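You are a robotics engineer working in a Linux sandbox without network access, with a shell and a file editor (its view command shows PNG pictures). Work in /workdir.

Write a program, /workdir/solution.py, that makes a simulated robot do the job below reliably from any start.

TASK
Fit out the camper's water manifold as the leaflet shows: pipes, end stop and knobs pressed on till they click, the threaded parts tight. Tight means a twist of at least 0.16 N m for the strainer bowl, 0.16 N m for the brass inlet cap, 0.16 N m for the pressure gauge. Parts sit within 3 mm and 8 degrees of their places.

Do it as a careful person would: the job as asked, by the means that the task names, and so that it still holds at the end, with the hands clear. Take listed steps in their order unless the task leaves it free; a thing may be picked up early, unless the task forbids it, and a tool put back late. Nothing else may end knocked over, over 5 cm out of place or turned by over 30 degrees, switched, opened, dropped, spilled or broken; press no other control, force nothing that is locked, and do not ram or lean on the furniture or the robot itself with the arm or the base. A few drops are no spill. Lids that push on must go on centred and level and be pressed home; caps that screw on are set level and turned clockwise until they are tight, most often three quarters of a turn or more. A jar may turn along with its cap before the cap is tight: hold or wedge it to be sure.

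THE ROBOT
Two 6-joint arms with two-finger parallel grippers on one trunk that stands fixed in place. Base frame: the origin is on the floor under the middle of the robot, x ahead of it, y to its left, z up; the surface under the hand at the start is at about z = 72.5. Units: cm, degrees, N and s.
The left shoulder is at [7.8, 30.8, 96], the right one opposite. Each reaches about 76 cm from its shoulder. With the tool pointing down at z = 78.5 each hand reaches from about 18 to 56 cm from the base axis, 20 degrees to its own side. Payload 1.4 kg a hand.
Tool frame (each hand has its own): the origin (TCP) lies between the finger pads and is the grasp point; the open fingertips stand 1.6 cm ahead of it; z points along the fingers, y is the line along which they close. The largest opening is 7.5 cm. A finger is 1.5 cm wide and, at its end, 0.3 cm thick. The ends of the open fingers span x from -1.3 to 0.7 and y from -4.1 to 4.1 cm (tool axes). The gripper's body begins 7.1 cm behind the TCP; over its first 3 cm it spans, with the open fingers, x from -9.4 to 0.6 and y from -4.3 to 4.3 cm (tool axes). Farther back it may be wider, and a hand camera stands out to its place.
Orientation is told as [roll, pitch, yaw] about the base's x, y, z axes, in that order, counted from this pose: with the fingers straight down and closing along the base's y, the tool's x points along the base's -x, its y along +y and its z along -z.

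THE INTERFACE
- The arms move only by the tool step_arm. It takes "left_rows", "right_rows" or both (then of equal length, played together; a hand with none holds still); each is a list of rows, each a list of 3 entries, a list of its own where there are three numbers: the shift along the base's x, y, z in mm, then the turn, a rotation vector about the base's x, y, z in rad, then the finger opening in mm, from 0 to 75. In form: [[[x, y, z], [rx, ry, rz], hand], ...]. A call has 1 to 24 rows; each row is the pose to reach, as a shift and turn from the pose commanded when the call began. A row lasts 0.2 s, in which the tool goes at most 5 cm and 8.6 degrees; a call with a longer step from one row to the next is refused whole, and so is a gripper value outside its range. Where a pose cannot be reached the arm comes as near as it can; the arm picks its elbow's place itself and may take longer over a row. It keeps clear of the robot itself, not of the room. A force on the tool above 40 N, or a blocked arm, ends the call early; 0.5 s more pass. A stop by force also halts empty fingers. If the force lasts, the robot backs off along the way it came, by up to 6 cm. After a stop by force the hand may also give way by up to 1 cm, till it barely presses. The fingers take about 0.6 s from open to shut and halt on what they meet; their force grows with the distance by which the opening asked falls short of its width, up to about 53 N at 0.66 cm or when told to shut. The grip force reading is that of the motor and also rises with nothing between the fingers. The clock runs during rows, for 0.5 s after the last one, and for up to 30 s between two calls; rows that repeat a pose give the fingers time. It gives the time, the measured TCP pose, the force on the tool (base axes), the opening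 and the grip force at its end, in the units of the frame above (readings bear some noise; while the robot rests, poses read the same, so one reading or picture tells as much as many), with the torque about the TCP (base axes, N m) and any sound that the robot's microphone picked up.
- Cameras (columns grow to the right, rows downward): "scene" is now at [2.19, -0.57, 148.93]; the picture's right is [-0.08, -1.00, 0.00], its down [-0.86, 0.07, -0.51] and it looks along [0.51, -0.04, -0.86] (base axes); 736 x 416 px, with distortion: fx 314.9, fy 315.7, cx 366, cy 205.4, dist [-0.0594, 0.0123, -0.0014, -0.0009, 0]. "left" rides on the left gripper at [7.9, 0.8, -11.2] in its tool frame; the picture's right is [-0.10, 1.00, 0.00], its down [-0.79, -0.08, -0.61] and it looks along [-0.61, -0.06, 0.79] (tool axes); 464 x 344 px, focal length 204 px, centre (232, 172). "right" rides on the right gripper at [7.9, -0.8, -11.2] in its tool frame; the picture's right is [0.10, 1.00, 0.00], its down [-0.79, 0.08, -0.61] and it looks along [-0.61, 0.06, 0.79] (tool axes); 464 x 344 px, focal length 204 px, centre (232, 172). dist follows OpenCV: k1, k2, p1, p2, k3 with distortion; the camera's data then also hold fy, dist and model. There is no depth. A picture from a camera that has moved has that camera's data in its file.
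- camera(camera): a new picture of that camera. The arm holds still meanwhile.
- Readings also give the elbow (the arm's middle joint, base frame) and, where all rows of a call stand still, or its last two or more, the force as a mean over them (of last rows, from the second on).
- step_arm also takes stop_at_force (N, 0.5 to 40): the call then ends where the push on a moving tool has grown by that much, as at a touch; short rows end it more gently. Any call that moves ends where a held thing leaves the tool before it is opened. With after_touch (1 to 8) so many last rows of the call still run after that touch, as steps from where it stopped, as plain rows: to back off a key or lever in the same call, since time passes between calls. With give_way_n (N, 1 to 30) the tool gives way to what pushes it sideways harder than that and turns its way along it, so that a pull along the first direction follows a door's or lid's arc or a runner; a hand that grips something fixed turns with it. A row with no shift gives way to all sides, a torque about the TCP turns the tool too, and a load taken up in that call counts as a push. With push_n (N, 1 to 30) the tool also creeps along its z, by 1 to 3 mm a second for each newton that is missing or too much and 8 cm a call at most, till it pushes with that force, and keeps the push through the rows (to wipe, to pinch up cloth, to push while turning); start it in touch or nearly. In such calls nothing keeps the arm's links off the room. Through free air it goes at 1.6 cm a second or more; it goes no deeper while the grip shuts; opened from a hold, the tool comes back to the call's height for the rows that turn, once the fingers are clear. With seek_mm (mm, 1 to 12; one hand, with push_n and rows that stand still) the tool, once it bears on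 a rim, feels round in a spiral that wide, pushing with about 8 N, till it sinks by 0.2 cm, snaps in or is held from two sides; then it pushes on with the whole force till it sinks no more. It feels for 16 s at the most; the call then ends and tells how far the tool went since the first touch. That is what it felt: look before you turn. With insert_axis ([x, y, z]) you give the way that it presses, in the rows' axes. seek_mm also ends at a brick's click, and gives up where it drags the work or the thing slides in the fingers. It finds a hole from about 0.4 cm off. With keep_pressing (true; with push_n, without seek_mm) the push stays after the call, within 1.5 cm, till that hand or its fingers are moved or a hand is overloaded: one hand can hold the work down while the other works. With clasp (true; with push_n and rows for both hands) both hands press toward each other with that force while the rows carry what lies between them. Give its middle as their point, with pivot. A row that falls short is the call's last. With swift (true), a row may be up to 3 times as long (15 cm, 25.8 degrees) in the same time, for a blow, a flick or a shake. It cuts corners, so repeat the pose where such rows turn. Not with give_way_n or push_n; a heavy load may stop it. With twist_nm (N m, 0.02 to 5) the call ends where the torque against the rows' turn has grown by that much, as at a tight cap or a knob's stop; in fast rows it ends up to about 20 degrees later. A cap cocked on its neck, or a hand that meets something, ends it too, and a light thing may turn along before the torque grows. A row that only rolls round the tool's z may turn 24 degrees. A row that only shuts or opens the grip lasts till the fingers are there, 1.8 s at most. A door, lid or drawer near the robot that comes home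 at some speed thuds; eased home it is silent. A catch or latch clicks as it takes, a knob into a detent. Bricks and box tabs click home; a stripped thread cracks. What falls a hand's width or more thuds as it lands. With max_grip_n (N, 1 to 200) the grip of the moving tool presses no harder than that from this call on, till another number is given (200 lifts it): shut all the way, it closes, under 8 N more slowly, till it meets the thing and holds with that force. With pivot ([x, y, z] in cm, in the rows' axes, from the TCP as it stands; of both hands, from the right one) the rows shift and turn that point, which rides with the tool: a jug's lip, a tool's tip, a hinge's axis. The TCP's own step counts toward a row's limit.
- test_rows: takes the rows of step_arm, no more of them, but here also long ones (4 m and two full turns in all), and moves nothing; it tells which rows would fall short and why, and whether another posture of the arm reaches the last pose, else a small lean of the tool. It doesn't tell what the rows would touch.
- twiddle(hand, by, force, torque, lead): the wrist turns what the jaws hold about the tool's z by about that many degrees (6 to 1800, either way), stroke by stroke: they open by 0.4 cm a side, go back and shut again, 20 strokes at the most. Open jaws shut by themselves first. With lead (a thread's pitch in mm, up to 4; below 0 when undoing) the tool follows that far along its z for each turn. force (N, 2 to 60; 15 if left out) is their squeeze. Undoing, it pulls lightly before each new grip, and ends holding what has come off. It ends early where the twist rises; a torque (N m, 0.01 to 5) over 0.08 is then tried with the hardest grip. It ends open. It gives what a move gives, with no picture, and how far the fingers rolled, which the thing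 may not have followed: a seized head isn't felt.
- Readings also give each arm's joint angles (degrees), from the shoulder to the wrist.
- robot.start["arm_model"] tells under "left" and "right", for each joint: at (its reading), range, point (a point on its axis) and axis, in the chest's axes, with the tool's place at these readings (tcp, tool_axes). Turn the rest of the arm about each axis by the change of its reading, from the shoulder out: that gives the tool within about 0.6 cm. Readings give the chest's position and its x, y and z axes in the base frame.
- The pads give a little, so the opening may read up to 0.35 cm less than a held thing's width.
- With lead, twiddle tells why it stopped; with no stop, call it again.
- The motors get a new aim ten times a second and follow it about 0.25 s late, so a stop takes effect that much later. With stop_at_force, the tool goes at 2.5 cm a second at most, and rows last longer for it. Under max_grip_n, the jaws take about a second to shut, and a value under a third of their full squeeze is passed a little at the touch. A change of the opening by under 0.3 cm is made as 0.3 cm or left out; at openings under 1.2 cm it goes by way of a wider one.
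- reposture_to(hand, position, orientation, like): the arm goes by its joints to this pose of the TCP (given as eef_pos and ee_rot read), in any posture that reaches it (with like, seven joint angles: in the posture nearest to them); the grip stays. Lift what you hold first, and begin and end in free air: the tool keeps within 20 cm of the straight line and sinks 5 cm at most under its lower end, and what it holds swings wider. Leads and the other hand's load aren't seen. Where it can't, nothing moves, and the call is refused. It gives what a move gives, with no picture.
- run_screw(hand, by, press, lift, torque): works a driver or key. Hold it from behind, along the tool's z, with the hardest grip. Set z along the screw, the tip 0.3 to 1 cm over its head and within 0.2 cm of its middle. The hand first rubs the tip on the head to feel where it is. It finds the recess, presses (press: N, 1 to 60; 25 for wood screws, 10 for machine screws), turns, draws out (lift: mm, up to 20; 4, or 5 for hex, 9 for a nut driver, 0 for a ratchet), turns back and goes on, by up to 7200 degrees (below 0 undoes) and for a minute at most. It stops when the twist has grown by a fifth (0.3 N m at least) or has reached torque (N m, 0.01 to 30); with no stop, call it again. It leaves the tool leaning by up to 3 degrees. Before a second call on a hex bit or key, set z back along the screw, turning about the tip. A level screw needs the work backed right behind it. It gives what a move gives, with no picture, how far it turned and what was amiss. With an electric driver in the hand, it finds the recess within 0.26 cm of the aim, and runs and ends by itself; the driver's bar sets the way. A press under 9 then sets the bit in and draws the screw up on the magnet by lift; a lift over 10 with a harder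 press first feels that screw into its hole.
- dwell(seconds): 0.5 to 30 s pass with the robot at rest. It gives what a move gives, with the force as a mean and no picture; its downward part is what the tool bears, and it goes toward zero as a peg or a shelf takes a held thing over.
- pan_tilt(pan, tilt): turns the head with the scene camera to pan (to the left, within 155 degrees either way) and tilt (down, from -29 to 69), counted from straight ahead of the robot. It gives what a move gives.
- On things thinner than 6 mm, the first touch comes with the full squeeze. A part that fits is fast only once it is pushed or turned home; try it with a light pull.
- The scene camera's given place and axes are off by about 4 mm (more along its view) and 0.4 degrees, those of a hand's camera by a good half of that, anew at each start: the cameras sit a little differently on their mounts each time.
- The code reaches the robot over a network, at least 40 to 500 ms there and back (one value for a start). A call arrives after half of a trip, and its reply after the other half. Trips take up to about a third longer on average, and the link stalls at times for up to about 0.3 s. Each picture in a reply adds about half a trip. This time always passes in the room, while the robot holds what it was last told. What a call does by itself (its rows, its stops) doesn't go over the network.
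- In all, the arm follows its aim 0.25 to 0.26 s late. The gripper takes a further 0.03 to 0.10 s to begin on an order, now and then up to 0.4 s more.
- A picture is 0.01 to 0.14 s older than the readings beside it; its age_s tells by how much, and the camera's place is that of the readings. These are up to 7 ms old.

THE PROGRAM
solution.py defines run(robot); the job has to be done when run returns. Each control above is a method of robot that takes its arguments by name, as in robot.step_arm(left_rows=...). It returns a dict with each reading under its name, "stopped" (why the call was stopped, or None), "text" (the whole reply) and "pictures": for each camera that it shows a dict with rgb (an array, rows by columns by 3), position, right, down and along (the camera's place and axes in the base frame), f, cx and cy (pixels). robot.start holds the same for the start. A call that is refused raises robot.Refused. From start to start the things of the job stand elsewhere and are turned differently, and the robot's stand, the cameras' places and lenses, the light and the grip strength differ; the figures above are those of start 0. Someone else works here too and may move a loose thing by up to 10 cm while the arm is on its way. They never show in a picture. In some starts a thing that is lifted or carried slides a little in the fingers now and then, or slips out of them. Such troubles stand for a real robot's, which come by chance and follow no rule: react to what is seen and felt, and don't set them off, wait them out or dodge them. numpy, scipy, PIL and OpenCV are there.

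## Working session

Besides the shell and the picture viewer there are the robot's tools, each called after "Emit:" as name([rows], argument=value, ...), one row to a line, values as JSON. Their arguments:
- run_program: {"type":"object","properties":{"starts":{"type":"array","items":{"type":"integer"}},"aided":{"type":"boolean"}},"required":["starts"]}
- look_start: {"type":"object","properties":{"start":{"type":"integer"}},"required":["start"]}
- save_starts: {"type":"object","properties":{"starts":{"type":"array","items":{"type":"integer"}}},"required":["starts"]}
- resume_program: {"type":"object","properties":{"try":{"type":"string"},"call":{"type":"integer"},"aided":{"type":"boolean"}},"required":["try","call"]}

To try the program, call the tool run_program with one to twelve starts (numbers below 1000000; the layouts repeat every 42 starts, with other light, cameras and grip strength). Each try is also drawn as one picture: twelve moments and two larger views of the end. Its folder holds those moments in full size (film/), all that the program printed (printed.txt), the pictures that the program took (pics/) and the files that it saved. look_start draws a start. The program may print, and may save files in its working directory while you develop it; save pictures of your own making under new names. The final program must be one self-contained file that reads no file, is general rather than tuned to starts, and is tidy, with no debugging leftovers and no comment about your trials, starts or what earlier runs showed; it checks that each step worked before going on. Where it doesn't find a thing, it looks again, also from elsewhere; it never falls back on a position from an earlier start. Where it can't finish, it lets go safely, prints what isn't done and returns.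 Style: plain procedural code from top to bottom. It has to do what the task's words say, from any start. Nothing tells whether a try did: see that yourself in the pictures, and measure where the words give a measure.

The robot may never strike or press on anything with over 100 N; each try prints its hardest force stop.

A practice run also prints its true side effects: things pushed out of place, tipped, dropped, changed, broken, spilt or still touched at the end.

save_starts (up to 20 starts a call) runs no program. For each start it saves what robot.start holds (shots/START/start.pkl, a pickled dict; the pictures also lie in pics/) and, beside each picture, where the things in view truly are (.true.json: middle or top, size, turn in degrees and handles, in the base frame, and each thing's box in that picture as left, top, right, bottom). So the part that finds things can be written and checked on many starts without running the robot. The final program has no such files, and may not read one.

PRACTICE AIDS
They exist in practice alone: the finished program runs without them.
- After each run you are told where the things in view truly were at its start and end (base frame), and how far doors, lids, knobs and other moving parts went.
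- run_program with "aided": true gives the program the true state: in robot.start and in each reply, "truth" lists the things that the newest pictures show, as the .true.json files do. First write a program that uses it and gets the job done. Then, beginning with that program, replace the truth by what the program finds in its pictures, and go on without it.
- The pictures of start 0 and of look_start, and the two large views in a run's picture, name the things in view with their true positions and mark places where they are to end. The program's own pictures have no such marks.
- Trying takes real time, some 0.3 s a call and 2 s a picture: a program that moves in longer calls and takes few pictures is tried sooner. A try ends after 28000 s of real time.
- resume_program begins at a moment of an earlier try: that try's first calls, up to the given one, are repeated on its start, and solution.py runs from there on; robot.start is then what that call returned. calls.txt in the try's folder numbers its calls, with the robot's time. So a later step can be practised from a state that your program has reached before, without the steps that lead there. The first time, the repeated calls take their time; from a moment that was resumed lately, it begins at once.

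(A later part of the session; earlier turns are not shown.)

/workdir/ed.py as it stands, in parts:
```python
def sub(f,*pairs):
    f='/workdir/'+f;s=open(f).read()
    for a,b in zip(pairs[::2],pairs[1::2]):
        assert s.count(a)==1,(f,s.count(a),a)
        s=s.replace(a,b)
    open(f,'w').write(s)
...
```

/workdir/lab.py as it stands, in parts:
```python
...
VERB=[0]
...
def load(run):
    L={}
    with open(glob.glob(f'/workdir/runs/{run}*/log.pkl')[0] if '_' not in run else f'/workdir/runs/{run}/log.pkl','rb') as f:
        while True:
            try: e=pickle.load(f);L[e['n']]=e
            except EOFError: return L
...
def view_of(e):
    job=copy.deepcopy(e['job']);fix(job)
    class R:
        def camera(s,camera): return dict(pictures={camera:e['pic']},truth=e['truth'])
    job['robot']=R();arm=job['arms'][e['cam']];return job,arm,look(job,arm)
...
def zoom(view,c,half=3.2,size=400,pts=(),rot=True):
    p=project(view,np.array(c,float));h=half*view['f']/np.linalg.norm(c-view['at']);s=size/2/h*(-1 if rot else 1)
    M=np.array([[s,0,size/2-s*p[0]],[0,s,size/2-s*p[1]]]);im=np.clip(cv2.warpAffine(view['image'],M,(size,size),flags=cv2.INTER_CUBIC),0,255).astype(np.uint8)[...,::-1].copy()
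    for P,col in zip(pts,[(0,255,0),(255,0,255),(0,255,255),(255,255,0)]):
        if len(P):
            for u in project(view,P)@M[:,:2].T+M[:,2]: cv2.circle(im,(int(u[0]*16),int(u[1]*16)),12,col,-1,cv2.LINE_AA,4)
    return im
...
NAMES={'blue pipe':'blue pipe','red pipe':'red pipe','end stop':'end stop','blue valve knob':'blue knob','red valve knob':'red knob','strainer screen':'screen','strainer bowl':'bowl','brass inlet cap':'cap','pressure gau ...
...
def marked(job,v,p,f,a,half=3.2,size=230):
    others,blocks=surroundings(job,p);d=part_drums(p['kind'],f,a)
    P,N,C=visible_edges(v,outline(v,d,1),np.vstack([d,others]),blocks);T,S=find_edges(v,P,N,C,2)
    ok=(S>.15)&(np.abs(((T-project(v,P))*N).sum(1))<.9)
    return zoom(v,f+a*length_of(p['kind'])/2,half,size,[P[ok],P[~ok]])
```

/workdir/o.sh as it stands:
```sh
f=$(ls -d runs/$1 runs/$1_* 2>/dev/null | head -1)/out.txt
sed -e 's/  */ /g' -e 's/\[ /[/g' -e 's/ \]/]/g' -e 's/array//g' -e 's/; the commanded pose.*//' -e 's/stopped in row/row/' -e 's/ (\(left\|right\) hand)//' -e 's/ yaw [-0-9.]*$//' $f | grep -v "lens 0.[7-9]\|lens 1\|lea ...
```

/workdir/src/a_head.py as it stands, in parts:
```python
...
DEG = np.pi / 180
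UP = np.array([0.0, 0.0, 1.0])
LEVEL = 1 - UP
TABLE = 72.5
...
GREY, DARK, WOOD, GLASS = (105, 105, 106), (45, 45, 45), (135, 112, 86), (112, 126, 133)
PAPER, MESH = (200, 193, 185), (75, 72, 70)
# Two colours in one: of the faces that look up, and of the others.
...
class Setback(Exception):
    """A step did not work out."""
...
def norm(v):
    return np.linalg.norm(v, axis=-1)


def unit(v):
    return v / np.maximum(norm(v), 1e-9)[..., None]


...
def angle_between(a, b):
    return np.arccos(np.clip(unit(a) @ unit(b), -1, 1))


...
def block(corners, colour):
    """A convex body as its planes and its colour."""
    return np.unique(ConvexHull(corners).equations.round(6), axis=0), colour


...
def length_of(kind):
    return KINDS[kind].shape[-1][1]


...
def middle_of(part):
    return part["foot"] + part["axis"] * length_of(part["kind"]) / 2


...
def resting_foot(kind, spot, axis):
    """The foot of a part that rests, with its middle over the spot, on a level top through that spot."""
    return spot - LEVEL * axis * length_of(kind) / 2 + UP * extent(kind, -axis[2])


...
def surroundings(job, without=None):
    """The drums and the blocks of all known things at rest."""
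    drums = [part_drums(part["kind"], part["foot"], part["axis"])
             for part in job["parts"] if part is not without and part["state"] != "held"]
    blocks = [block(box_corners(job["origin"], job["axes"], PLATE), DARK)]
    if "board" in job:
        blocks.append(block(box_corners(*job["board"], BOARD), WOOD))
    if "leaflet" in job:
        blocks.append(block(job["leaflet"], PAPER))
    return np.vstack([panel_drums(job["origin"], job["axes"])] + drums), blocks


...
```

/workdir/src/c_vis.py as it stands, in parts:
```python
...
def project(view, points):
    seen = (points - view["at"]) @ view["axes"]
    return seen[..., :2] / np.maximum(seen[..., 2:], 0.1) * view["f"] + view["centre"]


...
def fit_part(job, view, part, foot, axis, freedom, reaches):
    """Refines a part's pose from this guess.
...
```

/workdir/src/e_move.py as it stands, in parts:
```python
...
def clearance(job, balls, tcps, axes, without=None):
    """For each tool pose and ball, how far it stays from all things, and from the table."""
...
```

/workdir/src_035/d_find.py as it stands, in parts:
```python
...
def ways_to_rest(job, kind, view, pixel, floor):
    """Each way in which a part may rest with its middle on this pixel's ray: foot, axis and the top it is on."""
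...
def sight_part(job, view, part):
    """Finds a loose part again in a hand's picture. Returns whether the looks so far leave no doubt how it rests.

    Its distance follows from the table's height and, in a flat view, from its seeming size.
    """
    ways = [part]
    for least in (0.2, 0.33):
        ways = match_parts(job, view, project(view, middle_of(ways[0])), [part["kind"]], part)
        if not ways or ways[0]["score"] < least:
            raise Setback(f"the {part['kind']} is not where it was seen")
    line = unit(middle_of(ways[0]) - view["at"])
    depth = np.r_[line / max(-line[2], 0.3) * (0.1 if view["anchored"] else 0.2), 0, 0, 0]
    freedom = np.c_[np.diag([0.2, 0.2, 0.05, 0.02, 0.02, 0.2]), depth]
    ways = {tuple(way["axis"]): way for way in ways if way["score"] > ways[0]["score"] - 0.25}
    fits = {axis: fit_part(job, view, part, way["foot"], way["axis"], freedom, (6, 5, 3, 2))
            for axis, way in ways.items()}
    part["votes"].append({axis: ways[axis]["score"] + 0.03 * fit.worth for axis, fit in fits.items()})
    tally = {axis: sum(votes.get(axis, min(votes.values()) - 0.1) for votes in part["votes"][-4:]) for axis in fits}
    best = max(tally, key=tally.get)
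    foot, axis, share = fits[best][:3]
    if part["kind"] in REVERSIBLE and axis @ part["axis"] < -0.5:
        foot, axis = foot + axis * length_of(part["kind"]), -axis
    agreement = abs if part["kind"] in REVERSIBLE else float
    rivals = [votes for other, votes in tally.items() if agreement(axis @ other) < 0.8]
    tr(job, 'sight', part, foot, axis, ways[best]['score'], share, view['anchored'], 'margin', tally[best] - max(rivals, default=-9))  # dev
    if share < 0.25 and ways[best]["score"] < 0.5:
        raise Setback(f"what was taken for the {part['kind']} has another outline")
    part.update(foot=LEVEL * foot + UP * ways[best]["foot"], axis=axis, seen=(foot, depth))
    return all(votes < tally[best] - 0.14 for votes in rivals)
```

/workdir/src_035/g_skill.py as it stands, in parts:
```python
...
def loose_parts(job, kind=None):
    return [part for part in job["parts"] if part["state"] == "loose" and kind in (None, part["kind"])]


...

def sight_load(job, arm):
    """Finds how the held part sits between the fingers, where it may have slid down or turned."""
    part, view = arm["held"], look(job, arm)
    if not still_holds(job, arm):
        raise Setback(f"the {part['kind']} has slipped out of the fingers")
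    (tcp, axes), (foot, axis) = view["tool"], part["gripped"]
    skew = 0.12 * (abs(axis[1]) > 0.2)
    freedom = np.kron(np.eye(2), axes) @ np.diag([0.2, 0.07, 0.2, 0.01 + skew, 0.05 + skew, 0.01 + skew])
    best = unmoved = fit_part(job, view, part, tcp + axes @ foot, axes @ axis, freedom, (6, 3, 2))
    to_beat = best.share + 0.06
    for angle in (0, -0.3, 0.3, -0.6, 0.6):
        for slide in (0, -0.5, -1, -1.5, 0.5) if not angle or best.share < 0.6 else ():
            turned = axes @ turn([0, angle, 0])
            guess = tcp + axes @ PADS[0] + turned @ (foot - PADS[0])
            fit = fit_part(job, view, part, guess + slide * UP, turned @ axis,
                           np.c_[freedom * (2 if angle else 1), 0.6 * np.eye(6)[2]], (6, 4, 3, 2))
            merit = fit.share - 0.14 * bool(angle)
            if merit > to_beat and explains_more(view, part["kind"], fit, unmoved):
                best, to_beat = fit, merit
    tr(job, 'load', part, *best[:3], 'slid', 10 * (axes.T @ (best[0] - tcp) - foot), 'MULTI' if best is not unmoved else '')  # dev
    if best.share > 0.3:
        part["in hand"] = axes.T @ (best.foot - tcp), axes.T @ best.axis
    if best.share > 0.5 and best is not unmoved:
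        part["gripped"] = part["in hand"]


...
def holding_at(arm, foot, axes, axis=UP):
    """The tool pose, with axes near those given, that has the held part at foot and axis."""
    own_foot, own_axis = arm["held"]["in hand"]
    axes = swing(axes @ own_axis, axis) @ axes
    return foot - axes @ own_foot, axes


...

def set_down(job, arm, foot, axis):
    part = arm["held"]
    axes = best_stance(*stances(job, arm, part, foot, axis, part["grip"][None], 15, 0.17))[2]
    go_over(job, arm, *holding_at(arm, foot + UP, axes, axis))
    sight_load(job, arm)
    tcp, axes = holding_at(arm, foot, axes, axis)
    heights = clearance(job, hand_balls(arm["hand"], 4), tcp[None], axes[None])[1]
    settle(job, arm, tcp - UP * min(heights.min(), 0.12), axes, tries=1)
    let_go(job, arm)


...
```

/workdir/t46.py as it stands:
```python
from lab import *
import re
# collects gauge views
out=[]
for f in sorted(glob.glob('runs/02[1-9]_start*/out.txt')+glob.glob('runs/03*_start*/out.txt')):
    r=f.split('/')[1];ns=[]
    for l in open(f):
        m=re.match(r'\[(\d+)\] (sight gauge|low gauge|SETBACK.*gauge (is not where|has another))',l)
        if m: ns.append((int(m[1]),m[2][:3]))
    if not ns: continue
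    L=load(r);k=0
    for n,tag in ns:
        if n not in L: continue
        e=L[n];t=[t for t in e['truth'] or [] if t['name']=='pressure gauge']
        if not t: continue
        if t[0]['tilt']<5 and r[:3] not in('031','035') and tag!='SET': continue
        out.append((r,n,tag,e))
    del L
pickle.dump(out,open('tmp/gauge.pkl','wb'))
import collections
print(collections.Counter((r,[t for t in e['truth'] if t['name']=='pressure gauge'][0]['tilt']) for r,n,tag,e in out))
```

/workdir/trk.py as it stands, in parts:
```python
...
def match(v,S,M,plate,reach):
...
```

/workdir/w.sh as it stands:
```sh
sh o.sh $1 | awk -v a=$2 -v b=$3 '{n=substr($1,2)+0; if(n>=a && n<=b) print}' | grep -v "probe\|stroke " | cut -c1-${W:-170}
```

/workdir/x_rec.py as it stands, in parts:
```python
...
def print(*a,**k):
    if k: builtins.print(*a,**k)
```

```bash
cd /workdir; python sm.py 037 | cut -c1-260; grep -n "gauge\|SETBACK\|leaflet" runs/037_start422/out.txt | cut -c1-190 | head -50
```

```text
037_start1010 plans 15 bow1063:1.4/1.7 <[479] the gauge is not where it was seen> <[487] the gauge is not where it was seen> gau1427:0.5/0.5 cap1061:2.7/1.1
037_start1011 plans 17 [393]ent13 bow1062:1.2/1.1 <[521] the gauge would not go onto its seat> [525]MULTI gau1420:0.7/0.5 cap1063:1.9/2.0
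037_start1013 plans 16 [196]MULTI bow1060:1.2/0.3 [498]MULTI gau1421:0.4/0.5 cap1062:2.9/1.5
037_start1022 plans 16 bow1065:1.8/1.6 <[467] the right arm was stopped: stopped in row 8 (right hand): th> <[476] the gauge is not where it was seen> [506]MULTI gau1424:1.9/2.1 cap1063:2.8/2.4
037_start1025 plans 14 bow1066:1.6/0.8 [507]MULTI gau1428:1.0/0.7 cap1063:2.7/2.9
037_start1027 plans 14 <[281] the blue knob is not where it was seen> bow1064:1.1/0.6 gau1419:0.4/0.6 cap1064:2.8/1.9
037_start1030 plans 14 bow1065:1.1/0.7 gau1424:0.4/0.5 cap1064:3.0/2.0
037_start1045 plans 15 bow1065:1.6/1.0 gau1425:0.8/0.7 cap1062:2.8/1.5
037_start36 plans 15 bow1062:1.3/1.1 gau1420:0.5/0.7 cap1064:2.9/2.9
037_start38 plans 15 [406]NOTENT bow1064:2.9/2.8 gau1421:0.9/0.7 cap1062:2.2/1.5
037_start422 plans 20 [368]NOTENT bow1065:1.7/1.5 <[486] the gauge is not where it was seen> <[494] the gauge is not where it was seen> <[502] the gauge is not where it was seen> <[510] the gauge is not where it was seen> <[518] the gauge is not where it was s
037_start437 plans 14 bow1063:0.8/1.1 [487]TILTgau45/0 [508]MULTI gau1420:0.4/0.5 cap1073:1.3/1.0
2:[4] leaflet 0.72 [ 21.  -10.2   0. ] -1.5
140:[480] PLAN ('gauge', -3.8, -14.0) right phi 12 y 0.0 pad 0.0 pick 4.86 total 5.24 from [ 72.03 -10.32] to None
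141:[486] SETBACK the gauge is not where it was seen
143:[490] leaflet 0.72 [ 21.  -10.9   0. ] -1.5
145:[490] PLAN ('gauge', -3.8, -14.0) right phi 48 y 0.0 pad 0.0 pick 2.79 total 6.13 from [ 68.81 -10.16] to None
146:[494] SETBACK the gauge is not where it was seen
148:[498] leaflet 0.72 [ 21.  -10.9   0. ] -1.5
150:[498] PLAN ('gauge', -3.8, -14.0) right phi 56 y 0.0 pad 0.59 pick 5.11 total 9.4 from [ 68.85 -10.2 ] to None
151:[502] SETBACK the gauge is not where it was seen
153:[506] leaflet 0.72 [ 21.  -10.9   0. ] -1.5
155:[506] PLAN ('gauge', -3.8, -14.0) right phi 48 y 0.0 pad 0.0 pick 9.23 total 12.57 from [ 68.85 -10.2 ] to None
156:[510] SETBACK the gauge is not where it was seen
158:[514] leaflet 0.71 [ 21.  -10.9   0. ] -1.5
160:[514] PLAN ('gauge', -3.8, -14.0) right phi 56 y 0.0 pad 0.59 pick 11.57 total 15.86 from [ 68.85 -10.2 ] to None
161:[518] SETBACK the gauge is not where it was seen
163:[522] leaflet 0.72 [ 21.  -10.9   0. ] -1.5
165:[522] PLAN ('gauge', -3.8, -14.0) right phi 48 y -0.48 pad 3.5 pick 8.62 total 17.58 from [ 68.81 -10.16] to (array([34.93, -6.38, 72.92]), array([ 0.61, -0.35,  0.71]))
166:[526] sight gauge ax [-1.1  0.5] 0.63 0.57 True margin 0.28 | err [-5.6 -4.8  0.2] tilt 0 72.5 yaw -115.0
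167:[530] low gauge ax [-0.7 -0.3] 0.52 by [-0.17  0.35  0.32] 0.1 | err [-5.6 -4.7  0.5] tilt 0 72.5 yaw -115.0
168:[539] load gauge ax [ 0.59 -0.4   0.7 ] 0.56 slid [-0.69  1.66 -0.07]  | err [-4.2 -4.2 -0. ] tilt 47 72.0 yaw 172.0
169:[542] PLAN ('gauge', -3.8, -14.0) right phi 24 y 0.0 pad 0.0 pick 0.87 total 1.73 from [34.87 -6.39] to None
170:[545] sight gauge ax [ 0.51 -0.5   0.7 ] 0.74 0.74 True margin 0.28 | err [-5.1 -5.1 -0.2] tilt 45 70.8 yaw 179.0
171:[549] low gauge ax [ 0.51 -0.5   0.71] 0.71 by [-0.11  0.67 -1.31] 0.0 | err [-5.2 -4.4 -1.4] tilt 45 70.8 yaw 179.0
172:[556] load gauge ax [-0.3  0. ] 0.54 slid [ 1.25  0.1  -0.92]  | err [-5.2 -3.7 -0.1] tilt 1 79.5 yaw -112.0
173:[559] load gauge ax [-0.  -0.3] 0.43 slid [ 0.94  0.26 -0.76]  | err [-4.9 -3.4 -0.4] tilt 1 78.9 yaw -112.0
177:[566] SITS gauge ax [-0.5  2. ] 0.71 [ 0.83 -0.84  4.7 ] | err [-5.1 -6.9 -0.9] tilt 0 78.0 yaw -132.0
179:[569] SITS gauge ax [1.3 1.4] 0.71 [-0.45  0.07  3.61] | err [-5.9 -6.2 -2. ] tilt 0 78.0 yaw -132.0
206:[679] SITS gauge ax [1.6 1.4] 0.69 [-0.32 -1.11  0.49] | err [-6.6 -5.8 -0.1] tilt 0 77.4 yaw -115.0
208:[685] SETBACK the cap is not where it was seen
210:[689] leaflet 0.74 [ 22.  -10.9   0. ] -1.5
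```

```bash
cd /workdir && sed -i "s/not in('031','035')/not in('031','035','037')/" t46.py && OMP_NUM_THREADS=1 timeout 400 python t46.py >/dev/null; sed -i 's/blocks.append(block(job\["leaflet"\], PAPER))/blocks.append(block(job["leaflet"], SHEET))/' src/a_head.py; cat > t50.py <<'E'
from lab import *
import lab,collections
G=[g for g in pickle.load(open('tmp/gauge.pkl','rb')) if g[0].split('start')[1] in('2','1010','422') and g[2]!='low']
pickle.dump(G,open('tmp/gauge2.pkl','wb'))
lab.SHEET=eval(sys.argv[1])
def mo(job,view,part,mid):
    line=unit(mid-view['at']);depth=np.r_[line/max(-line[2],.3)*.2,0,0,0];fr=np.c_[np.diag([0.2, 0.2, 0.05, 0.02, 0.02, 0.2]), depth]
    fits=[fit_part(job,view,part,f,a,fr,(6,5,3,2)) for f,a,_ in ways_to_rest(job,'gauge',view,project(view,mid),TABLE)]
    return max(fits,key=lambda f:f.worth),fits[0]
ims=[]
for r,n,tag,e in G:
    job,arm,v=view_of(e);p=[p for p in job['parts'] if p['kind']=='gauge'][0]
    f,u=mo(job,v,p,middle_of(p));fa=[mo(job,v,p,middle_of(p)+d) for d in ([0,6,0],[0,-6,0])]
    print(r[:4]+r[9:],n,tag,'prior',p['axis'][2].round(1),'best',f.foot[:2],f.axis[2].round(1),round(f.share,2),round(f.worth,1),'up',round(u.share,2),'false',*[f'{g.share:.2f}/{g.worth:.1f}/{h.share:.2f}' for g,h in fa])
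    ims.append(marked(job,v,p,u.foot,u.axis,4,230))
ims+=[0*ims[0]]*(-len(ims)%6)
cv2.imwrite(sys.argv[2],np.vstack([np.hstack(ims[i:i+6]) for i in range(0,len(ims),6)]))
E
export OMP_NUM_THREADS=1; (python t50.py PAPER tmp/b.png > tmp/o1.txt 2>&1 & python t50.py 255,255,255 tmp/a.png > tmp/o2.txt 2>&1; wait); cat tmp/o1.txt tmp/o2.txt
```

```text
022_2 50 SET prior 1.0 best [70.3  -8.53] -0.0 0.23 -4.5 up 0.14 false 0.13/-6.0/0.14 0.18/-5.5/0.08
023_2 458 SET prior 1.0 best [69.62 -9.56] 1.0 0.36 -2.1 up 0.36 false 0.12/-6.1/0.15 0.20/-4.9/0.04
035_1010 499 SET prior 1.0 best [69.48 -9.76] 1.0 0.36 -2.3 up 0.36 false 0.19/-5.1/0.14 0.17/-4.2/0.17
035_1010 507 SET prior 1.0 best [69.38 -9.73] 1.0 0.47 0.6 up 0.47 false 0.28/-4.4/0.18 0.23/-2.7/0.20
035_1010 515 sig prior 1.0 best [69.44 -9.64] 1.0 0.55 2.6 up 0.55 false 0.23/-4.5/0.27 0.31/-1.3/0.20
035_1010 521 sig prior 1.0 best [69.5  -9.46] 1.0 0.53 2.0 up 0.53 false 0.23/-4.6/0.22 0.21/-2.2/0.13
035_422 493 SET prior 0.7 best [ 70.98 -12.09] -0.1 0.24 -4.3 up 0.15 false 0.20/-4.9/0.15 0.07/-4.5/0.11
035_422 501 sig prior 0.7 best [ 71.76 -11.27] -0.0 0.26 -4.4 up 0.11 false 0.19/-4.7/0.17 0.25/-3.1/0.12
035_422 507 SET prior 1.0 best [68.99 -9.99] 1.0 0.33 -3.0 up 0.33 false 0.18/-5.6/0.16 0.12/-5.5/0.10
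035_422 515 sig prior 1.0 best [69.09 -9.6 ] 1.0 0.41 -1.0 up 0.41 false 0.32/-2.4/0.17 0.22/-2.3/0.06
035_422 518 sig prior 1.0 best [69.2  -9.42] 1.0 0.45 -0.0 up 0.45 false 0.26/-4.6/0.15 0.17/-2.7/0.06
037_1010 479 SET prior 1.0 best [69.49 -9.63] 1.0 0.41 -1.0 up 0.41 false 0.22/-5.1/0.19 0.24/-3.5/0.18
037_1010 487 SET prior 1.0 best [69.42 -9.78] 1.0 0.43 -0.4 up 0.43 false 0.21/-4.7/0.21 0.20/-2.8/0.20
037_1010 495 sig prior 1.0 best [69.38 -9.57] 1.0 0.56 2.8 up 0.56 false 0.25/-4.2/0.24 0.28/-1.5/0.28
037_422 486 SET prior 0.7 best [71.65 -9.05] -0.0 0.21 -4.3 up 0.13 false 0.21/-5.2/0.15 0.25/-3.2/0.13
037_422 494 SET prior 1.0 best [ 69.77 -11.47] -0.1 0.29 -3.2 up 0.27 false 0.12/-6.8/0.13 0.11/-5.6/0.09
037_422 502 SET prior 1.0 best [69.14 -9.63] 1.0 0.41 -1.1 up 0.41 false 0.20/-5.1/0.20 0.17/-2.3/0.09
037_422 510 SET prior 1.0 best [70.49 -8.7 ] 0.7 0.3 -2.9 up 0.32 false 0.12/-6.6/0.15 0.11/-5.9/0.11
037_422 518 SET prior 1.0 best [69.21 -9.61] 1.0 0.49 1.0 up 0.49 false 0.22/-5.0/0.22 0.21/-2.0/0.11
037_422 526 sig prior 1.0 best [69.08 -9.79] 1.0 0.58 3.1 up 0.58 false 0.21/-4.6/0.10 0.01/-1.9/0.01
037_422 545 sig prior 0.7 best [34.73 -6.46] 0.7 0.74 4.9 up 0.27 false 0.02/-7.1/0.00 0.00/-9.0/0.00
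022_2 50 SET prior 1.0 best [69.26 -9.91] 1.0 0.52 1.7 up 0.52 false 0.12/-6.2/0.14 0.16/-5.7/0.12
023_2 458 SET prior 1.0 best [69.33 -9.82] 1.0 0.45 0.1 up 0.45 false 0.10/-7.0/0.13 0.11/-5.5/0.06
035_1010 499 SET prior 1.0 best [69.46 -9.84] 1.0 0.53 2.1 up 0.53 false 0.18/-5.4/0.20 0.17/-4.3/0.18
035_1010 507 SET prior 1.0 best [69.38 -9.73] 1.0 0.57 3.0 up 0.57 false 0.20/-4.8/0.18 0.20/-2.9/0.19
035_1010 515 sig prior 1.0 best [69.45 -9.71] 1.0 0.67 5.6 up 0.67 false 0.26/-4.6/0.27 0.26/-1.7/0.21
035_1010 521 sig prior 1.0 best [69.47 -9.66] 1.0 0.6 3.7 up 0.6 false 0.25/-3.7/0.24 0.18/-2.2/0.14
035_422 493 SET prior 0.7 best [ 71.6  -10.32] 0.7 0.29 -3.2 up 0.16 false 0.21/-5.4/0.16 0.05/-4.8/0.13
035_422 501 sig prior 0.7 best [ 71.23 -10.13] 0.7 0.24 -3.9 up 0.21 false 0.20/-4.9/0.20 0.24/-3.2/0.13
035_422 507 SET prior 1.0 best [ 68.94 -10.12] 1.0 0.47 0.6 up 0.47 false 0.15/-6.4/0.16 0.11/-5.8/0.10
035_422 515 sig prior 1.0 best [68.99 -9.83] 1.0 0.52 1.9 up 0.52 false 0.30/-2.8/0.18 0.21/-2.5/0.05
035_422 518 sig prior 1.0 best [69.03 -9.76] 1.0 0.53 2.0 up 0.53 false 0.26/-3.9/0.15 0.14/-2.9/0.05
037_1010 479 SET prior 1.0 best [69.35 -9.78] 1.0 0.56 2.9 up 0.56 false 0.17/-5.5/0.22 0.17/-4.4/0.16
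037_1010 487 SET prior 1.0 best [69.37 -9.82] 1.0 0.58 3.4 up 0.58 false 0.19/-5.0/0.19 0.16/-3.4/0.22
037_1010 495 sig prior 1.0 best [69.39 -9.69] 1.0 0.63 4.8 up 0.63 false 0.19/-4.3/0.26 0.26/-1.7/0.27
037_422 486 SET prior 0.7 best [ 71.76 -10.17] 0.7 0.28 -3.3 up 0.23 false 0.21/-5.1/0.20 0.24/-3.4/0.14
037_422 494 SET prior 1.0 best [ 68.85 -10.23] 1.0 0.48 0.7 up 0.48 false 0.12/-6.3/0.16 0.18/-5.3/0.10
037_422 502 SET prior 1.0 best [68.97 -9.91] 1.0 0.52 1.8 up 0.52 false 0.21/-4.9/0.19 0.20/-2.3/0.06
037_422 510 SET prior 1.0 best [ 69.03 -10.27] 1.0 0.47 0.4 up 0.47 false 0.17/-5.9/0.17 0.12/-5.8/0.11
037_422 518 SET prior 1.0 best [69.   -9.92] 1.0 0.49 0.9 up 0.49 false 0.20/-5.0/0.19 0.16/-2.5/0.09
037_422 526 sig prior 1.0 best [ 69.08 -10.12] 1.0 0.49 1.0 up 0.49 false 0.24/-4.4/0.14 0.13/-1.9/0.01
037_422 545 sig prior 0.7 best [34.73 -6.46] 0.7 0.74 4.9 up 0.27 false 0.02/-7.1/0.00 0.00/-9.0/0.00
```

View /workdir/tmp/a.png

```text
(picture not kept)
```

```bash
cd /workdir && python - <<'E'
from ed import *
sub('src/a_head.py','block(job["leaflet"], SHEET)','block(job["leaflet"], LIT_PAPER)',
'PAPER, MESH = (200, 193, 185), (75, 72, 70)','PAPER, LIT_PAPER, MESH = (200, 193, 185), (255, 255, 255), (75, 72, 70)')
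sub('src/d_find.py',
'''    Its distance follows from the table's height and, in a flat view, from its seeming size.
''','''    Its distance follows from the table's height and, in a flat view, from its seeming size.
    Where its colours don't stand out, as in front of the leaflet, more of its outline has to match.
''',
'''            raise Setback(f"the {part['kind']} is not where it was seen")
''','''            ways = [dict(part, score=0)]
            break
''',
'''    foot, axis, share = fits[best][:3]
''','''    (foot, axis, share), score = fits[best][:3], ways[best]["score"]
''',
'''    if share < 0.25 and ways[best]["score"] < 0.5:
        raise Setback(f"what was taken for the {part['kind']} has another outline")
''','''    if share < (0.25 if score else 0.42) and score < 0.5:
        raise Setback(f"the {part['kind']} is not where it was seen")
''')
E
cat > t51.py <<'E'
from lab import *
import lab,re
rng=np.random.default_rng(0);got=[]
def tr(job,tag,part,foot,axis,*more): got.append((foot,axis,more))
lab.tr=tr;F=[]
for f in sorted(sum([glob.glob(f'runs/{r}_start*/out.txt') for r in sys.argv[1:]],[])):
    r=f.split('/')[1];L=load(r);plan_at=None
    for l in open(f):
        m=re.match(r'\[(\d+)\] PLAN.* from \[(.*?)\]',l)
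        if m: plan_at=np.array(m[2].split(),float)
        m=re.match(r'\[(\d+)\] SETBACK (?:what was taken for )?the (.*?) (is not where|has another)',l);s=re.match(r'\[(\d+)\] sight (.*?) ax',l)
        if not (m or s and rng.random()<.3) or plan_at is None: continue
        n,kind=int((m or s)[1]),(m or s)[2];job,arm,v=view_of(L[n])
        p=min(loose_parts(job,kind),key=lambda p:norm(p['foot'][:2]-plan_at));got.clear()
        if s:
            a=rng.uniform(0,6.3);p['foot']=p['foot']+rng.uniform(3,9)*np.array([np.cos(a),np.sin(a),0]);p['votes']=[]
            if clearance(job,np.array([[0,0,1.,1.5]]),p['foot'][None],np.eye(3)[None],p)[0].min()<0 and 'pipe' not in kind: continue
        before=middle_of(p)
        try: sight_part(job,v,p);ok=True
        except Setback: ok=False
        sc,sh=got[0][2][:2]
        if m:
            T=[t['centre'] for t in L[n]['truth'] if NAMES.get(t['name'])==kind]
            print(r[:4]+r[9:],n,kind,'ACCEPT' if ok else 'reject',round(sc,2),round(sh,2),'true dist',min([round(float(norm(before-t)),1) for t in T],default=None),flush=True)
        elif not sc: F.append((round(sh,2),kind,r[:4]+r[9:],n))
print(len(F),sorted(F)[-6:])
E
export OMP_NUM_THREADS=1; (timeout 560 python t51.py 037 029 > tmp/o1.txt 2>&1 & timeout 560 python t51.py 035 031 > tmp/o2.txt 2>&1; wait); cat tmp/o1.txt tmp/o2.txt
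```

```text
029_73 293 blue knob reject 0 0.0 true dist 10.2
037_1010 479 gauge ACCEPT 0 0.56 true dist 0.5
037_1010 487 gauge ACCEPT 0 0.58 true dist 0.4
037_1022 476 gauge reject 0 0.0 true dist 9.3
037_1027 281 blue knob reject 0 0.0 true dist 7.0
037_422 486 gauge reject 0 0.24 true dist 1.6
037_422 494 gauge ACCEPT 0 0.48 true dist 1.2
037_422 502 gauge ACCEPT 0 0.52 true dist 1.2
037_422 510 gauge ACCEPT 0 0.47 true dist 1.2
037_422 518 gauge ACCEPT 0 0.49 true dist 1.2
037_422 685 cap reject 0 0.0 true dist 9.3
51 [(0.07, 'blue pipe', '029_70', 82), (0.09, 'screen', '037_1011', 340), (0.11, 'blue pipe', '029_65', 115), (0.14, 'blue pipe', '037_38', 84), (0.22, 'blue pipe', '029_76', 83), (0.34, 'red pipe', '029_68', 120)]
031_58 345 screen reject 0 0.0 true dist 5.0
035_1010 499 gauge ACCEPT 0 0.53 true dist 0.5
035_1010 507 gauge ACCEPT 0 0.57 true dist 0.4
035_1031 368 bowl reject 0 0.07 true dist 8.4
035_422 493 gauge reject 0 0.29 true dist 1.6
035_422 507 gauge ACCEPT 0 0.47 true dist 1.1
035_437 314 blue knob reject 0 0.0 true dist 9.8
61 [(0.13, 'blue pipe', '035_1018', 108), (0.13, 'gauge', '035_437', 562), (0.16, 'gauge', '035_422', 518), (0.17, 'gauge', '035_1010', 521), (0.17, 'screen', '035_422', 319), (0.18, 'end stop', '031_46', 54)]
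```

```bash
cd /workdir && sh w.sh 037_start1011 478 552 | cut -c1-170; echo; sh w.sh 037_start1022 455 510 | cut -c1-200
```

```text
[479] SITS bowl ax [-0.9 -2.] 0.92 [0.4 0.58 0.17] | err [6.7 -0.9 -0.3] tilt 0 76.7
[479] PLAN ('gauge', -3.8, -14.0) right phi 4 y 0.0 pad 0.0 pick 0.17 total 0.42 from [35.74 -28.88] to None
[484] sight gauge ax [-0.72 0.01 0.7] 0.62 0.92 False margin 0.05 | err [6.1 -4.3 -2.3] tilt 46 71.1
[487] sight gauge ax [-0.66 -0.2 0.73] 0.6 0.85 False margin 0.31 | err [3.9 -2. -0.3] tilt 46 71.1
[487] PLAN ('gauge', -3.8, -14.0) right phi -12 y 0.0 pad 0.0 pick 0.66 total 1.61 from [38.24 -28.15] to None
[490] sight gauge ax [-0.69 -0.13 0.71] 0.68 0.84 True margin 0.65 | err [6.2 -0.6 -1.] tilt 46 71.1
[494] low gauge ax [-0.68 -0.16 0.72] 0.5 by [2.23 -0.09 -1.08] 0.0 | err [8.7 -1.3 -2.] tilt 46 71.1
[501] load gauge ax [0.4 1.9] 0.82 slid [1.73 0.23 0.] | err [5.4 -0.6 -3.1] tilt 4 79.7
[503] load gauge ax [0.4 -0.] 0.81 slid [1.75 0.15 0.11] | err [6.1 -0.7 -3.7] tilt 5 78.9
[505] entered 1 [-0.67 0.46 -4.43]
[507] pull [-0.11 -0.22 0.66]
[508] pull [-0.06 -0.08 0.77]
[509] load gauge ax [0.5 0.1] 0.81 slid [1.77 0.15 0.15] | err [5.8 -0.7 -2.9] tilt 4 79.2
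[511] entered 1 [-1.32 0.07 -3.63]
[513] pull [0.04 0.05 0.69]
[514] pull [-0.05 0.06 0.75]
[515] load gauge ax [0.4 -0.1] 0.91 slid [1.47 0.24 0.2] | err [5.5 -1.4 -3.3] tilt 4 79.2
[517] entered 1 [-0.27 1.16 -3.23]
[519] pull [-0.2 -0.14 0.6]
[520] pull [-0.19 -0.08 0.72]
[521] load gauge ax [0.5 0.6] 0.77 slid [1.92 0.15 0.12] | err [5.9 -0.5 -3.5] tilt 4 79.1
[521] SETBACK the gauge would not go onto its seat
[525] load gauge ax [-0.5 -0.86 0.09] 0.72 slid [-17.95 -0.19 -9.27] MULTI | err [11.9 7.6 8.8] tilt 48 72.2
[527] settle [-32.75 -57.14 3.4] 0.02 -55.94
[532] PLAN ('gauge', -3.8, -14.0) right phi 8 y 0.0 pad 0.0 pick 0.27 total 0.54 from [31.39 10.72] to None
[536] sight gauge ax [-1.5 -0.5] 0.89 0.9 True margin 0.18 | err [6.7 0.5 0.2] tilt 0 72.5
[540] low gauge ax [-3.1 -1.1] 0.81 by [1.11 1.87 0.6] 0.0 | err [7.4 2.2 0.8] tilt 0 72.5
[546] load gauge ax [1.6 1.2] 0.65 slid [2.29 0.1 -0.39] | err [6.7 -0.2 -1.2] tilt 3 79.6
[549] load gauge ax [0.3 -0.] 0.68 slid [2.32 0.15 -0.5] | err [6.7 -0.5 -1.1] tilt 2 78.9
[551] entered 1 [-0.12 1. -2.87]

[459] sight gauge ax [0.5 0.2] 0.7 0.48 False margin 0.2 | err [-2.6 -0.8 -0.4] tilt 0 72.5
[463] low gauge ax [0.5 0.2] 0.49 by [-0.92 0.03 0.49] 0.0 | err [-3.5 -0.7 0.1] tilt 0 72.5
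[467] >> {} ['row 8: the held thing left the tool C=M'] [60.95, -18.52, 80.74] F [-0.1, 0.0, 0.1] M [0.0, -0.01, 0.0] w 0.0 43.2
[467] SETBACK the right arm was stopped: row 8: the held thing left the tool
[472] PLAN ('gauge', -3.8, -14.0) right phi -132 y 0.0 pad 1.89 pick 3.39 total 21.42 from [68.42 -20.93] to (([37. , -22.26, 74.68]), ([-0. , -1. , -0.03]))
[476] SETBACK the gauge is not where it was seen
[480] SURVEY ['gauge'] 13 [53.12 -17.34 72.5]
[481] DRAG 0.05 [-1. -0. -0.] right [0.89 0. -0.45] [0.45 0. 0.89]
[485] sight gauge ax [-0. 0. -1.] 0.58 0.62 False margin 0.35 | err [-4.4 3.2 -1.2] tilt 180 72.5
[488] drag [-0.09 0.02 -0.43]
[489] drag [0.04 -0.07 0.27]
[491] PLAN ('gauge', -3.8, -14.0) right phi -128 y 0.0 pad 2.02 pick 6.62 total 23.64 from [71.96 -23.18] to (([37. , -22.26, 74.68]), ([-0. , -1. , -0.03]))
[494] sight gauge ax [-0.03 -0. -1.] 0.47 0.55 False margin 0.42 | err [-5.3 0.1 -2.6] tilt 180 72.5
[498] low gauge ax [-0.03 -0.01 -1.] 0.76 by [1.53 0.11 -0.06] 0.0 | err [-3.7 0.2 -2.7] tilt 180 72.5
[506] load gauge ax [-0. -1. -0.09] 0.56 slid [-5.1 -0.5 7.79] MULTI | err [-1.3 -5.4 -5.7] tilt 96 71.8
[509] PLAN ('gauge', -3.8, -14.0) right phi 56 y 0.0 pad 0.0 pick 2.17 total 6.39 from [37.04 -22.12] to None
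```

```bash
cd /workdir && cat > t52.py <<'E'
from lab import *
import lab
VERB[0]=1;ims=[]
for a in sys.argv[1:]:
    r,n=a.split(':');L=load(r.replace('_','_start'));job,arm,v=view_of(L[int(n)]);p=arm['held'];tcp,ax=v['tool']
    f0,a0=p['gripped'];job=copy.deepcopy(L[int(n)]['job']);job2,arm2,_=view_of(L[int(n)]);sight_load(job2,arm2);f1,a1=arm2['held']['in hand']
    fr=np.kron(np.eye(2), ax) @ np.diag([0.2, 0.07, 0.2, 0.01, 0.05, 0.01]);u=fit_part(job2,v,arm2['held'],tcp+ax@f0,ax@a0,fr,(6,3,2));print('unmoved',u.share,u.worth,u.axis)
    c=tcp+ax@(f0+a0*length_of(p['kind'])/2)
    ims.append(np.hstack([zoom(v,c,5,400),marked(job2,v,arm2['held'],u.foot,u.axis,5,400),marked(job2,v,arm2['held'],tcp+ax@f1,ax@a1,5,400)]))
cv2.imwrite('tmp/a.png',np.vstack(ims))
E
OMP_NUM_THREADS=1 python t52.py 037_1011:525 037_1011:503 037_1022:506; grep -h "load gauge.*MULTI" runs/03[157]*/out.txt runs/02[89]*/out.txt | cut -c1-170
```

```text
load gauge ax [-0.5  -0.86  0.09] 0.7195121951219512 slid [-17.95  -0.19  -9.27] MULTI | err [11.9  7.6  8.8] tilt 48 72.2 yaw 78.0
unmoved 0.5157894736842106 0.9079453844947256 [-0.37 -0.63  0.68]
load gauge ax [ 0.4 -0. ] 0.8112244897959183 slid [1.75 0.15 0.11]  | err [ 6.1 -0.7 -3.6] tilt 5 78.9 yaw 123.0
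unmoved 0.8112244897959183 5.14260265777812 [ 0.01 -0.    1.  ]
load gauge ax [-0.   -1.   -0.09] 0.564748201438849 slid [-5.1  -0.5   7.79] MULTI | err [-1.3 -5.4 -5.7] tilt 96 71.8 yaw 172.0
unmoved 0.4529616724738676 0.06267270068873526 [-0.   -1.   -0.08]
[580] load gauge ax [1.3 1.5] 0.51 slid [ 0.33  0.28 -0.08] MULTI | err [-0.1 -0.8 -1.8] tilt 2 79.8 yaw -153.0
[535] load gauge ax [-0.2 -0.2] 0.64 slid [-0.95 -0.1   1.17] MULTI | err [-0.4  0.9 -2. ] tilt 1 78.9 yaw -147.0
[524] load gauge ax [-0.1  1.2] 0.55 slid [-16.4    0.98  17.04] MULTI | err [  5.3  -6.6 -36.1] tilt 45 79.6 yaw -147.0
[525] load gauge ax [-0.5  -0.86  0.09] 0.72 slid [-17.95  -0.19  -9.27] MULTI | err [11.9  7.6  8.8] tilt 48 72.2 yaw 78.0
[498] load gauge ax [-3.2 -2.6] 0.63 slid [2.36 0.14 1.  ] MULTI | err [ 3.   6.4 -1.4] tilt 4 78.8 yaw -41.0
[506] load gauge ax [-0.   -1.   -0.09] 0.56 slid [-5.1  -0.5   7.79] MULTI | err [-1.3 -5.4 -5.7] tilt 96 71.8 yaw 172.0
[507] load gauge ax [0.7 0.4] 0.63 slid [ 3.53  0.66 -1.47] MULTI | err [ 7.2 -0.3 -2.6] tilt 1 79.0 yaw -41.0
[508] load gauge ax [1.5 2.2] 0.66 slid [ 4.11  0.46 -2.05] MULTI | err [ 1.   1.  -0.4] tilt 3 79.0 yaw -41.0
[516] load gauge ax [-0.2  0. ] 0.62 slid [ 1.29 -0.11  0.05] MULTI | err [-1.   4.1 -0.6] tilt 1 79.2 yaw -143.0
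[531] load gauge ax [0.  0.5] 0.6 slid [-0.42  0.05 -0.11] MULTI | err [-1.2  5.9 -2.1] tilt 1 79.8 yaw 143.0
[533] load gauge ax [-0.1  0.1] 0.65 slid [-0.37 -0.02  0.42] MULTI | err [-0.4  6.  -2.2] tilt 1 79.1 yaw 142.0
[506] load gauge ax [-0.7 -0.2] 0.64 slid [ 1.39  0.03 -0.63] MULTI | err [11.5  5.  -0.9] tilt 2 79.8 yaw 159.0
[548] load gauge ax [-0.  -0.6] 0.46 slid [-1.08  0.36 -2.15] MULTI | err [3. 4. 1.] tilt 2 78.4 yaw -103.0
```

View /workdir/tmp/a.png

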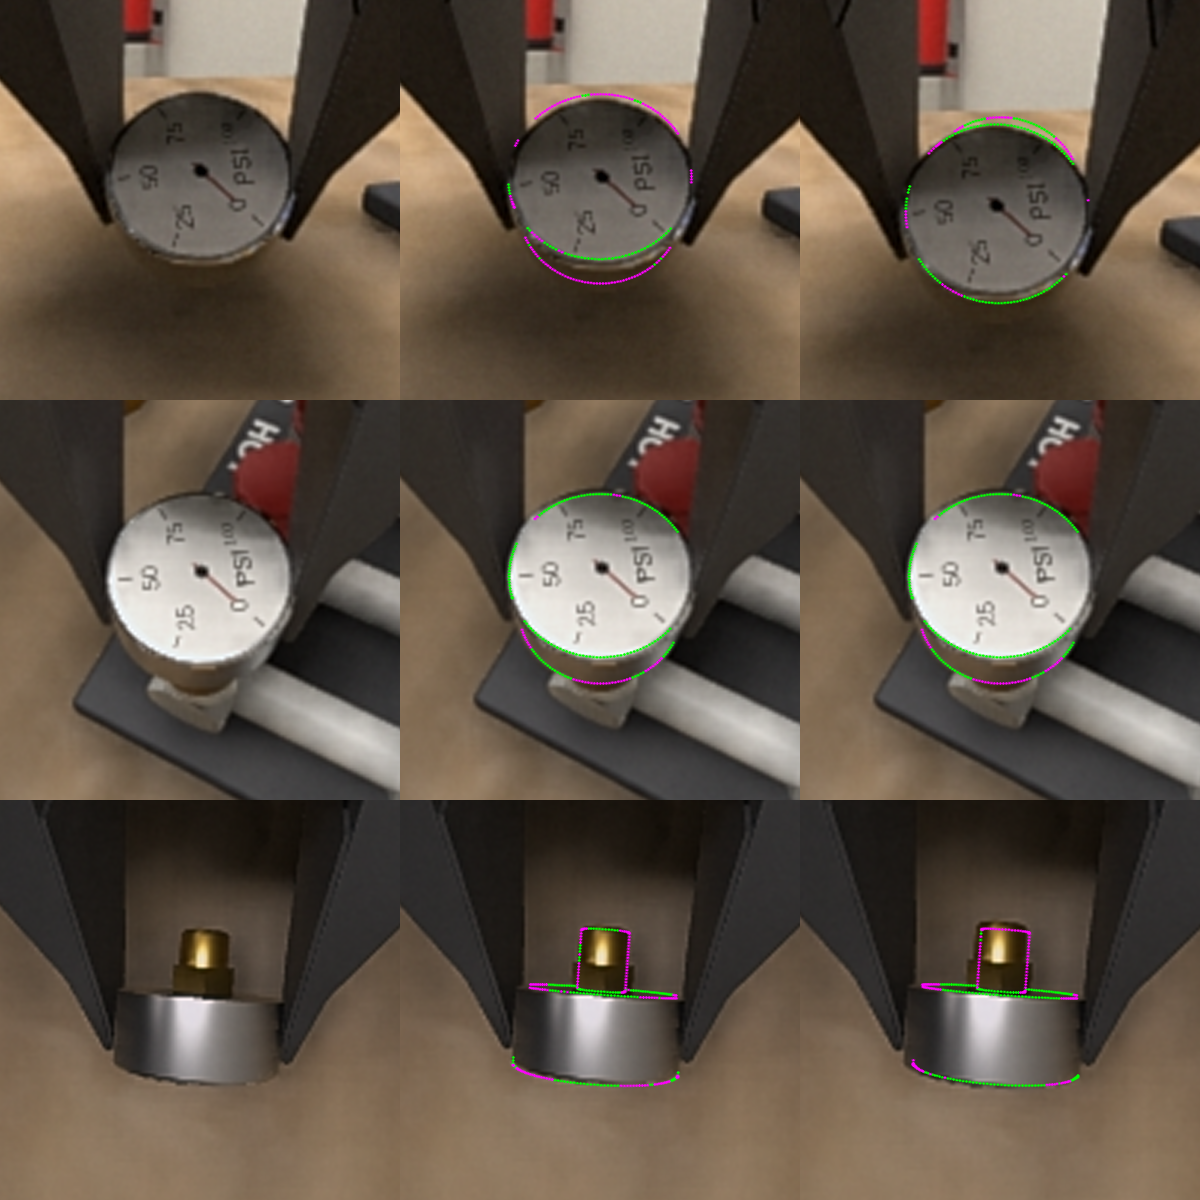

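```bash
cd /workdir && python - <<'E'
from ed import *
sub('src/g_skill.py',
'''def set_down(job, arm, foot, axis):
''','''def set_down(job, arm, foot, axis):
    """Sets the held part down in this pose, or as it hangs if it has turned far in the fingers."""
''',
'''    sight_load(job, arm)
    tcp, axes = holding_at(arm, foot, axes, axis)
''','''    sight_load(job, arm)
    if angle_between(axes @ part["in hand"][1], axis) > 15 * DEG:
        axis = axes @ part["in hand"][1]
        foot = resting_foot(part["kind"], LEVEL * foot + TABLE * UP, axis)
    tcp, axes = holding_at(arm, foot, axes, axis)
''')
E
export OMP_NUM_THREADS=1; python fin.py; sh bx.sh; (timeout 500 python mock.py 024_start9 > tmp/o2.txt 2>&1 & timeout 500 python mock.py 037_start1022 > tmp/o1.txt 2>&1; wait); tail -n 3 tmp/o1.txt tmp/o2.txt | cut -c1-300
```

```text
unused set()
run UNDEFINED {'setback'}
1799 lines
==> tmp/o1.txt <==
calls 471 128 s; not on: []

==> tmp/o2.txt <==
calls 487 135 s; not on: []
```

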